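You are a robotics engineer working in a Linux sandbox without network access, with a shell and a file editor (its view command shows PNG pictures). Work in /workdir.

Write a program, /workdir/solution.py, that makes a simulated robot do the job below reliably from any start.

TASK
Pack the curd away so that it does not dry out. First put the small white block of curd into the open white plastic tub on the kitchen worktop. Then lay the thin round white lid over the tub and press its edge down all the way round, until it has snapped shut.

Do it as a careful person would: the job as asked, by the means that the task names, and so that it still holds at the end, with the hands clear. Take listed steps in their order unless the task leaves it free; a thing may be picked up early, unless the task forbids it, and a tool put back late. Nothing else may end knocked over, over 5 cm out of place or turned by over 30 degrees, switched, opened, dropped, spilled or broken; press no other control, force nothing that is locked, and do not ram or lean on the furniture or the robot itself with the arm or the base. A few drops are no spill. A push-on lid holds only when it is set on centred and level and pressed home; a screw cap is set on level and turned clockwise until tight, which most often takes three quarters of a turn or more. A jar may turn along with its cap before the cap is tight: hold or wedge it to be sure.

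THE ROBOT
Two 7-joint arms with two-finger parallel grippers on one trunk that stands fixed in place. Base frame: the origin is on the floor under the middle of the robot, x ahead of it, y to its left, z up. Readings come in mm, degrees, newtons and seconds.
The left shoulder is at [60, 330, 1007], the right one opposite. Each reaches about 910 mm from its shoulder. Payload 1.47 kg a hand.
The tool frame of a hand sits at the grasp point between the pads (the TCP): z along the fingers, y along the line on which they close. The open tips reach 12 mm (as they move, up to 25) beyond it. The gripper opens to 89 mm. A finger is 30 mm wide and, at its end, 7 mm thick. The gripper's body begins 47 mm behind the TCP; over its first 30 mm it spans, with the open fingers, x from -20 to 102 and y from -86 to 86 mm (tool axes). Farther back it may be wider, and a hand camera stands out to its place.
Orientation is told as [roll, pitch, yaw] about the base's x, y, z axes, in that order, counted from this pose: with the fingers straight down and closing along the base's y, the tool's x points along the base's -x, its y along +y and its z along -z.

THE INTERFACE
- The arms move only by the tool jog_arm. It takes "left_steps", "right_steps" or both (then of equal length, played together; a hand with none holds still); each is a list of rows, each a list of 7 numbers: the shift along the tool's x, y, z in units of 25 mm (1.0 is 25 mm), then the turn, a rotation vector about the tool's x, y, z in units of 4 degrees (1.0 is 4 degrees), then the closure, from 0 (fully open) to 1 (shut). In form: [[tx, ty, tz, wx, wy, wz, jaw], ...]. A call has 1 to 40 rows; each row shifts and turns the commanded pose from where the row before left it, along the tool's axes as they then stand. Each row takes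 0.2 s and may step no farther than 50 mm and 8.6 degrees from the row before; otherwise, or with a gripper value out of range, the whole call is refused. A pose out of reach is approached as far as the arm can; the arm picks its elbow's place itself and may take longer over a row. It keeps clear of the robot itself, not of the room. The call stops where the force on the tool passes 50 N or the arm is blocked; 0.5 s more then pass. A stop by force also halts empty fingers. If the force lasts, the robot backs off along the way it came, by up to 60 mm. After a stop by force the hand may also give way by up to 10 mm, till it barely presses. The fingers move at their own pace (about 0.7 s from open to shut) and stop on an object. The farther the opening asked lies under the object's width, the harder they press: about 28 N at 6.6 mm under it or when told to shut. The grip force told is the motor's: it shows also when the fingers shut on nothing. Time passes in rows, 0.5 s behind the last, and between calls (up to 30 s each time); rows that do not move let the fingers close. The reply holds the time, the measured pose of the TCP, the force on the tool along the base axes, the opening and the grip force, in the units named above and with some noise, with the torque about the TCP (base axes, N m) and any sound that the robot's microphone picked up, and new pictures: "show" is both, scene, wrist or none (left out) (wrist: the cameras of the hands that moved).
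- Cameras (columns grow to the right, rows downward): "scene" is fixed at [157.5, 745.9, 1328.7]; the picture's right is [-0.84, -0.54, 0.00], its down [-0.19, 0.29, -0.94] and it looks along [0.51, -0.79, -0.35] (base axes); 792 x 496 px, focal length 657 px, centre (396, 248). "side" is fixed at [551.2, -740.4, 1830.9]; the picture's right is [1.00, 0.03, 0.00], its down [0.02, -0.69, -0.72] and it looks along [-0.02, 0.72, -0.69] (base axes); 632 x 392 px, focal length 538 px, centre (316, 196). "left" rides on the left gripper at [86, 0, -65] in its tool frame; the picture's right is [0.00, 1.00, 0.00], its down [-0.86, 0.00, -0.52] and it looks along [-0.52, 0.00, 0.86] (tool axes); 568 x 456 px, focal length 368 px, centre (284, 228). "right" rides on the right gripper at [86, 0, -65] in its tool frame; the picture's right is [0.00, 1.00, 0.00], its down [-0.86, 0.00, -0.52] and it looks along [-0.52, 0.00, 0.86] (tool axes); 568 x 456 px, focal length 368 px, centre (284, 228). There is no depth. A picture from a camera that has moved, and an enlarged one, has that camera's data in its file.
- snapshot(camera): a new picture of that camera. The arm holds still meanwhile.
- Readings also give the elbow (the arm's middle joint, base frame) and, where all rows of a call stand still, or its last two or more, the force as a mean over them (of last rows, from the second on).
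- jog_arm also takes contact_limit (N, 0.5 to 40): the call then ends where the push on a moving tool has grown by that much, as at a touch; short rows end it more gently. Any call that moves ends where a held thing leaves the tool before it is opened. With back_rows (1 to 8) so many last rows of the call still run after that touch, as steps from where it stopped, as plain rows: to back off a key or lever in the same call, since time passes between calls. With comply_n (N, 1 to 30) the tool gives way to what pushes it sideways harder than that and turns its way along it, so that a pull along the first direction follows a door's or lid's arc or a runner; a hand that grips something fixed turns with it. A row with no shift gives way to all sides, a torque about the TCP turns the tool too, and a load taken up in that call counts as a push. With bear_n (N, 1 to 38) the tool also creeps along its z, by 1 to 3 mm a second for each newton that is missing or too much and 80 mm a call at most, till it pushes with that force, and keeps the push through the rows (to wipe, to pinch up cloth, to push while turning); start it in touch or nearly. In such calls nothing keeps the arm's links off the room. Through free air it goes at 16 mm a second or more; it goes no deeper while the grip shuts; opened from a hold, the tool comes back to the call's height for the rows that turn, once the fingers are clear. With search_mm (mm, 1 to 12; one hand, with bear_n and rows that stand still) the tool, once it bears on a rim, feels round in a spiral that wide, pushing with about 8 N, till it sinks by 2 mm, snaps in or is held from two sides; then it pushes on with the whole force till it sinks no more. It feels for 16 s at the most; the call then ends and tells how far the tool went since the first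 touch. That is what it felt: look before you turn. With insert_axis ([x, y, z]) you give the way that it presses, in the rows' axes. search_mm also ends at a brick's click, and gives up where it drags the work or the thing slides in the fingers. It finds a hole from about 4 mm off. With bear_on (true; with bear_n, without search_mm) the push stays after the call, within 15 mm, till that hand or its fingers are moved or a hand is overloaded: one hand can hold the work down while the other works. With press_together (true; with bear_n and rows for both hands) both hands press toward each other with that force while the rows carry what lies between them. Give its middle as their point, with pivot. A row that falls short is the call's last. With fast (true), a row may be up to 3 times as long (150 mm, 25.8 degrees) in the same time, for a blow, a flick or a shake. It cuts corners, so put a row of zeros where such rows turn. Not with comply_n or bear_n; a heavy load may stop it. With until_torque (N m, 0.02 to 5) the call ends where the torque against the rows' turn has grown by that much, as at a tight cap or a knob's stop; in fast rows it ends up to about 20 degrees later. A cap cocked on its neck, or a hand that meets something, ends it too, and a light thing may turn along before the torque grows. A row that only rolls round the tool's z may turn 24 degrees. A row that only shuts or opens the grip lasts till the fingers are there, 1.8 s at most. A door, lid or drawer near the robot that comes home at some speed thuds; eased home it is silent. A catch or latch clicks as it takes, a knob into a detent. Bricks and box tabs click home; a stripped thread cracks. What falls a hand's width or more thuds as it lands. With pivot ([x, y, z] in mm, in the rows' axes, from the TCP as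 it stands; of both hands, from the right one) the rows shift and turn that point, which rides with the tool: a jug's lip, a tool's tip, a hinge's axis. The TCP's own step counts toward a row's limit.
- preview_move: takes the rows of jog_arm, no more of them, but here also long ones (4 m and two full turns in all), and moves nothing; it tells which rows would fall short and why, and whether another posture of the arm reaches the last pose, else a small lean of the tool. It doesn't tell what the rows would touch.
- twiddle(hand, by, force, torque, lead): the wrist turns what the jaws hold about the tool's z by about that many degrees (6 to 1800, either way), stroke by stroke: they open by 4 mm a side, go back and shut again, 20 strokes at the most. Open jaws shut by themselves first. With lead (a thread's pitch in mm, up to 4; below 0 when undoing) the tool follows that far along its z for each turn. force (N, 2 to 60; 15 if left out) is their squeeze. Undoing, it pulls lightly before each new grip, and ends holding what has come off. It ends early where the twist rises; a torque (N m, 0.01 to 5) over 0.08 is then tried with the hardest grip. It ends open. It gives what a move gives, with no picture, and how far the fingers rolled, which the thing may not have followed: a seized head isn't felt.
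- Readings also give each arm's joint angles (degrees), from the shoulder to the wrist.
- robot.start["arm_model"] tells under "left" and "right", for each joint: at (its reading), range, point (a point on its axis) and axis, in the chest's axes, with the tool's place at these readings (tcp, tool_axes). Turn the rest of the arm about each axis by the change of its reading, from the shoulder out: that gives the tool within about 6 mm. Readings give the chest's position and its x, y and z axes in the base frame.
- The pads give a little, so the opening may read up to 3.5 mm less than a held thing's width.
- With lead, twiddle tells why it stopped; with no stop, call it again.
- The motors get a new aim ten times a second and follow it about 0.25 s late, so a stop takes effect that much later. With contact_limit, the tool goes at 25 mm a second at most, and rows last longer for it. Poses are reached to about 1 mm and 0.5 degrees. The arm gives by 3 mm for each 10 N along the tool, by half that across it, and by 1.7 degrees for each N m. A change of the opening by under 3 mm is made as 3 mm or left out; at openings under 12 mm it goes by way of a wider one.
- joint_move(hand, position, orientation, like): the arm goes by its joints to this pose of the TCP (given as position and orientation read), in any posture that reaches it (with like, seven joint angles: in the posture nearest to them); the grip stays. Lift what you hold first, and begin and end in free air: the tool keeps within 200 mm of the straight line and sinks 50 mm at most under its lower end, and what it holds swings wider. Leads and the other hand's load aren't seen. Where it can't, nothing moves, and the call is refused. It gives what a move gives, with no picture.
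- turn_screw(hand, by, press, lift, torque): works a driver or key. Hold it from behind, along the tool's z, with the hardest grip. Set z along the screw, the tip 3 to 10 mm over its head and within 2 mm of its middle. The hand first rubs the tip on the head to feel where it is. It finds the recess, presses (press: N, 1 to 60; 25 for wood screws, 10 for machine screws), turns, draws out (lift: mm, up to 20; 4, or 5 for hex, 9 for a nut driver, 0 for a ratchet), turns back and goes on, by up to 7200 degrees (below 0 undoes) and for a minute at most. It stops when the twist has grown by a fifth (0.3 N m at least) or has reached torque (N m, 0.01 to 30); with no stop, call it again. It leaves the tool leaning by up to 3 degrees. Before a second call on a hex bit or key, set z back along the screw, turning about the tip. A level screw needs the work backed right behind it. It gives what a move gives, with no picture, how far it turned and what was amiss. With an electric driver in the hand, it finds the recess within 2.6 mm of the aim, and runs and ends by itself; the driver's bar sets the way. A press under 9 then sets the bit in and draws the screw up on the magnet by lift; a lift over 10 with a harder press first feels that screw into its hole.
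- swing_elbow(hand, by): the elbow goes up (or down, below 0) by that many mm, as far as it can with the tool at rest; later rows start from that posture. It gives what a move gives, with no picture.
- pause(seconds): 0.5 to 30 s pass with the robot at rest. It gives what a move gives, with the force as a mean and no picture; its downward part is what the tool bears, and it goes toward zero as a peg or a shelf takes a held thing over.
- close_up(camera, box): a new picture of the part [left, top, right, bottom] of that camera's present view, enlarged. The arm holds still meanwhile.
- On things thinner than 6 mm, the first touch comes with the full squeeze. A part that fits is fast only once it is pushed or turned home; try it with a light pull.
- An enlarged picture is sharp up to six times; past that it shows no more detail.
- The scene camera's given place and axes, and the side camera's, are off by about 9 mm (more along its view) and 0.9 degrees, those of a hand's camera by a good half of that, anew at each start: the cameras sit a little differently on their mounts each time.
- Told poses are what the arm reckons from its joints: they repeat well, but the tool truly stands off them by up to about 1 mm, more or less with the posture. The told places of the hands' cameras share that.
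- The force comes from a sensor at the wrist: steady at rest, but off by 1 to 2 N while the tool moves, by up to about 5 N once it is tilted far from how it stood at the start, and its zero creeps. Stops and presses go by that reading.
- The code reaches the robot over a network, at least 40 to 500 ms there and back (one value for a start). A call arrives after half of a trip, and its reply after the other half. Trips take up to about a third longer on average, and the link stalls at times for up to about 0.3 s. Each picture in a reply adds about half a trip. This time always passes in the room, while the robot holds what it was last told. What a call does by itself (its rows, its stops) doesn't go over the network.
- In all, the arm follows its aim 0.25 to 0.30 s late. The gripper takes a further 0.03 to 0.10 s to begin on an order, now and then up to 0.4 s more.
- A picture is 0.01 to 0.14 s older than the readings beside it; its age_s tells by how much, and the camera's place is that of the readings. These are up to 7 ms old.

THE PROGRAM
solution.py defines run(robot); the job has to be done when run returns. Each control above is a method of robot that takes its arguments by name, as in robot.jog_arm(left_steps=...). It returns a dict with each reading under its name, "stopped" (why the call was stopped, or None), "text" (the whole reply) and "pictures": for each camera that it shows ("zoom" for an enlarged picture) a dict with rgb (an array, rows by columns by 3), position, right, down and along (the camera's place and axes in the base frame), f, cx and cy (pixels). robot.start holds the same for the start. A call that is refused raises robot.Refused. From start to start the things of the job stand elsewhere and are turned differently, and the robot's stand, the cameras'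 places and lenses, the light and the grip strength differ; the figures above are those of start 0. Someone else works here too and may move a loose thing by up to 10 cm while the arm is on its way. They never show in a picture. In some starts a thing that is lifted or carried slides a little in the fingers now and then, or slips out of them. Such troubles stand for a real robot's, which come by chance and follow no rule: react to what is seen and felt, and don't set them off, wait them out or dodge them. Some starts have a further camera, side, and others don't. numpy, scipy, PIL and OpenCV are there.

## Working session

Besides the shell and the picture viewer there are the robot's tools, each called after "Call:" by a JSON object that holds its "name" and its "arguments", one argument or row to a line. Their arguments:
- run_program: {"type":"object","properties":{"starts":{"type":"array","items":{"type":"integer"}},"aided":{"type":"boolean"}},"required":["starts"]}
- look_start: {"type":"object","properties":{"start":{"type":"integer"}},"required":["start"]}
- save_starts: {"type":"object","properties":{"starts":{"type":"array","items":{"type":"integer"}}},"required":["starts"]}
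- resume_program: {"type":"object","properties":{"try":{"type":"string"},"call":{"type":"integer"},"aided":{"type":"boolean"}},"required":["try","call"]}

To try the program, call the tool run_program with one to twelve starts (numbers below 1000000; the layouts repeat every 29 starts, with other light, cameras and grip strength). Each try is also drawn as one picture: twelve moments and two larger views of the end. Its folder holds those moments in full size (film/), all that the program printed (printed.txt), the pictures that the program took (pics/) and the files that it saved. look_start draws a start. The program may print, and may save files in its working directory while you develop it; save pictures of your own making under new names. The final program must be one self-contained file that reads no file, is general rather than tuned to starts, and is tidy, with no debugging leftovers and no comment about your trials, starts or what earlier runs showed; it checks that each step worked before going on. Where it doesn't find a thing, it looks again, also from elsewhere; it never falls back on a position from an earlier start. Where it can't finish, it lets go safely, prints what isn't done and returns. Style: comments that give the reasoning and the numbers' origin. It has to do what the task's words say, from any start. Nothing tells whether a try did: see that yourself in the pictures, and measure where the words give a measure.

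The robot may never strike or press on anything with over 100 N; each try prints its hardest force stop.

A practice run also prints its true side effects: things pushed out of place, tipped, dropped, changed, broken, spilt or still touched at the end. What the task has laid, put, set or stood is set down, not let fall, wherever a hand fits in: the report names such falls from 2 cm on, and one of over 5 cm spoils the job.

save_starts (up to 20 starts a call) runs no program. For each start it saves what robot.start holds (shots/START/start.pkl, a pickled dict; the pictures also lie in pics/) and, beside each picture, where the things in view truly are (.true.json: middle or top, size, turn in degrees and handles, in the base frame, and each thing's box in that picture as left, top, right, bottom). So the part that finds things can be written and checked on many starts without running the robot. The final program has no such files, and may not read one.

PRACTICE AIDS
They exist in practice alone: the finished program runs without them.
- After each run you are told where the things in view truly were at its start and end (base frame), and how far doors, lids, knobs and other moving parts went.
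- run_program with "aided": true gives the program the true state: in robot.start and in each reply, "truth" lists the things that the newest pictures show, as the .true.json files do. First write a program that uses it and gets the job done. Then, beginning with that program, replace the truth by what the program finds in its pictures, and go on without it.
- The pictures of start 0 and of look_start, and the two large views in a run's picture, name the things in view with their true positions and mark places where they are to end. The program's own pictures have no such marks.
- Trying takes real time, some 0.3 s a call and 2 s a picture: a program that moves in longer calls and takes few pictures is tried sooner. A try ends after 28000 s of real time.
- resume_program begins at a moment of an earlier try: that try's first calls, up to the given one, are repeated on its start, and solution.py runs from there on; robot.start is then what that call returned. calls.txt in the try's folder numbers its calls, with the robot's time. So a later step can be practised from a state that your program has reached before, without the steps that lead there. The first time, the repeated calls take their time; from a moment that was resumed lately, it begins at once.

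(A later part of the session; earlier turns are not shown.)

View /tmp/b.png

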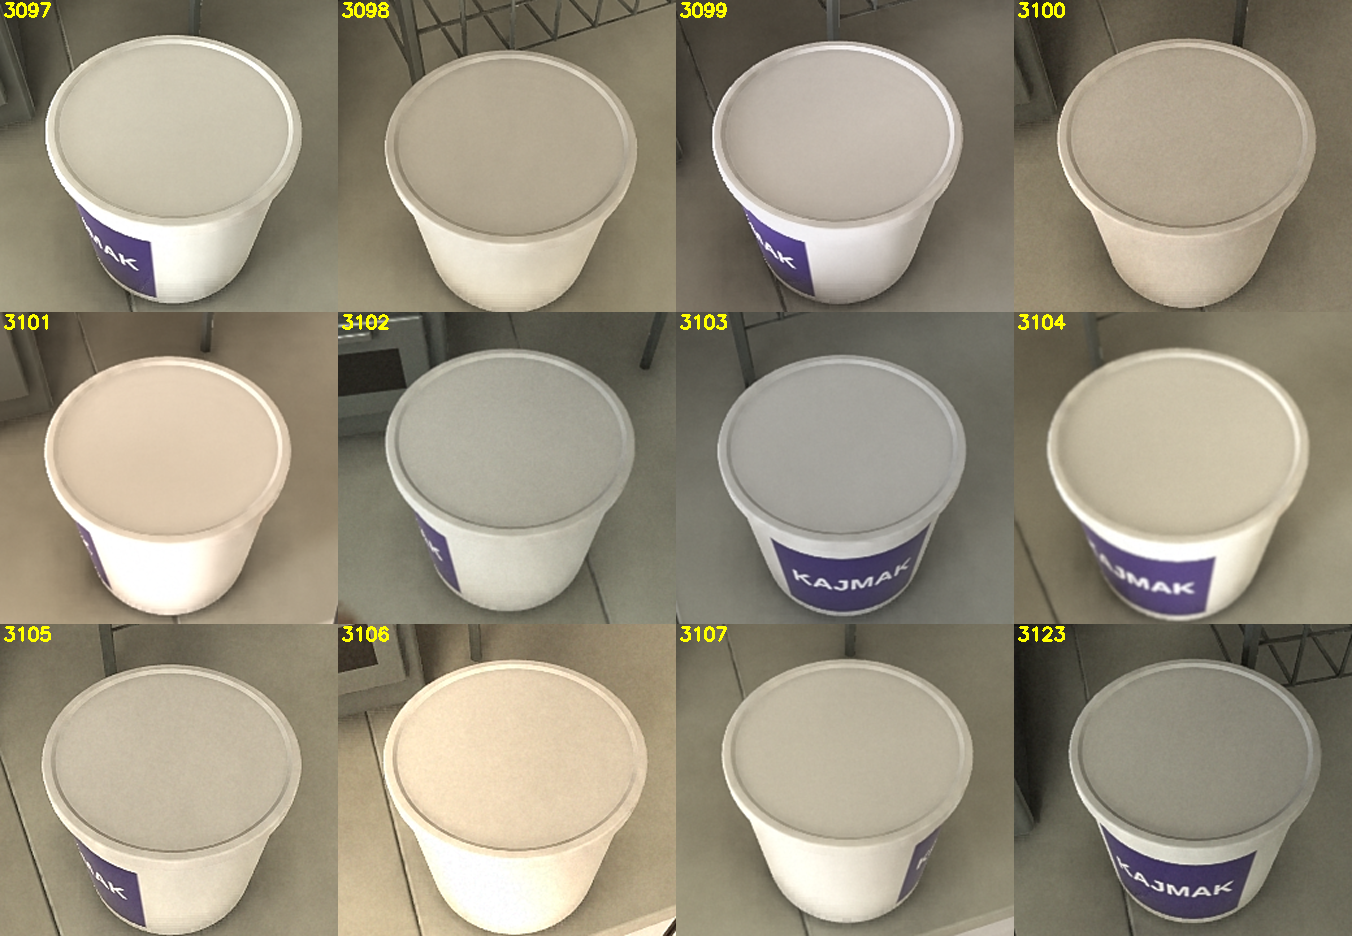

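View /tmp/a.png

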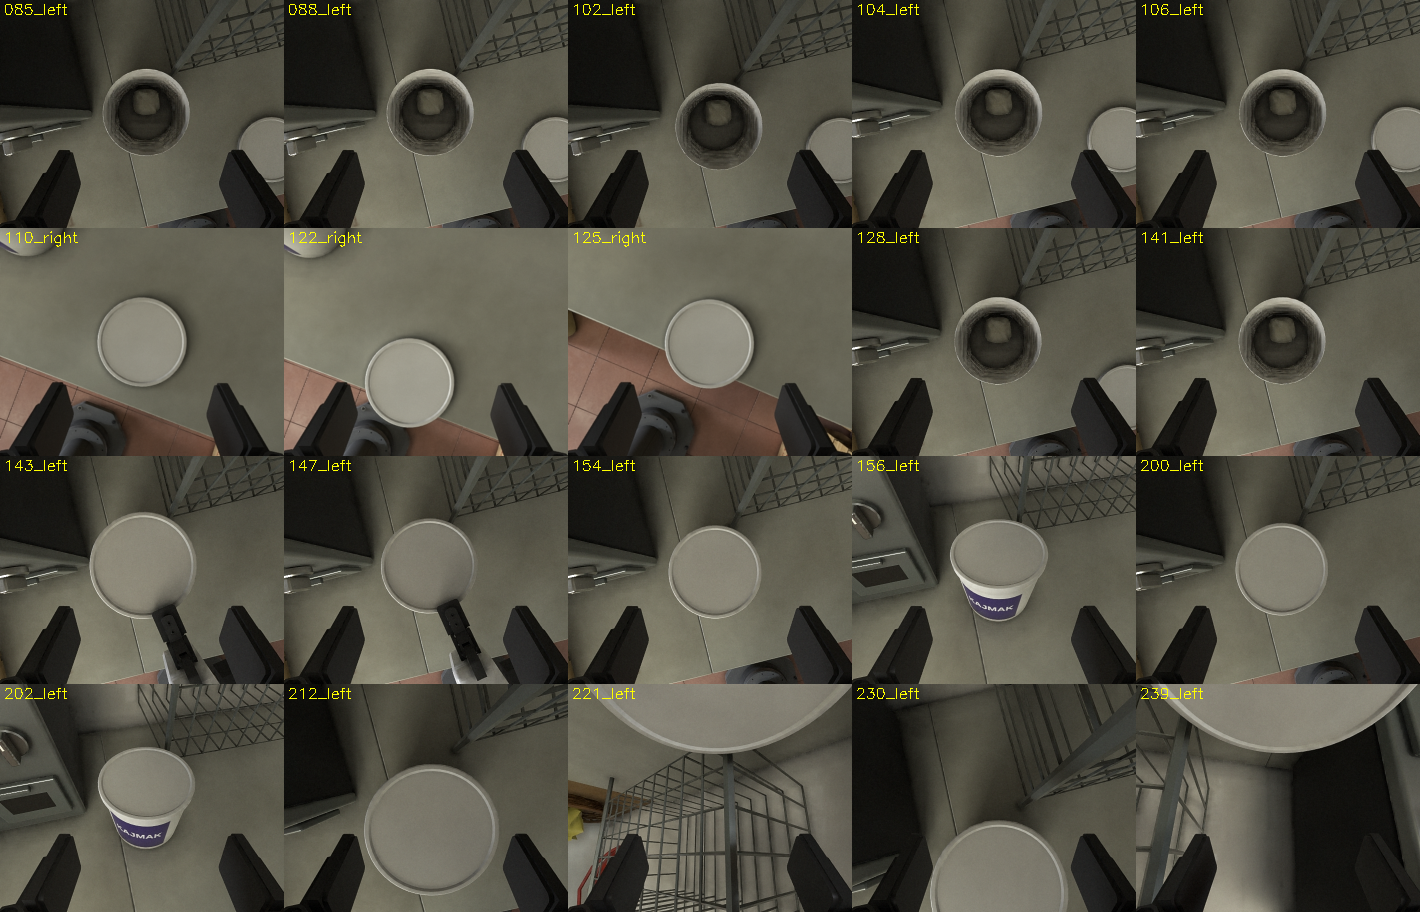

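```bash
cd /workdir && cmp solution.py dev/final_f.py.txt && echo "identical to final build" && python3 -m py_compile solution.py && echo compiles && wc -l solution.py && grep -nE "dbg|truth|open\(|pickle|imwrite|\.save\(" solution.py; ls runs/097 | head -20
```

```text
identical to final build
compiles
1676 solution.pyls: cannot access 'runs/097': No such file or directory
```

```bash
cd /workdir && ls && ls runs | tail -15
```

```text
__pycache__
dev
m_left.png
m_right.png
m_scene.png
m_side.png
pics
runs
shots
solution.py
start0
z.png
096_start3093
096_start3094
096_start3096
097_start3097
097_start3098
097_start3099
097_start3100
097_start3101
097_start3102
097_start3103
097_start3104
097_start3105
097_start3106
097_start3107
097_start3123
```

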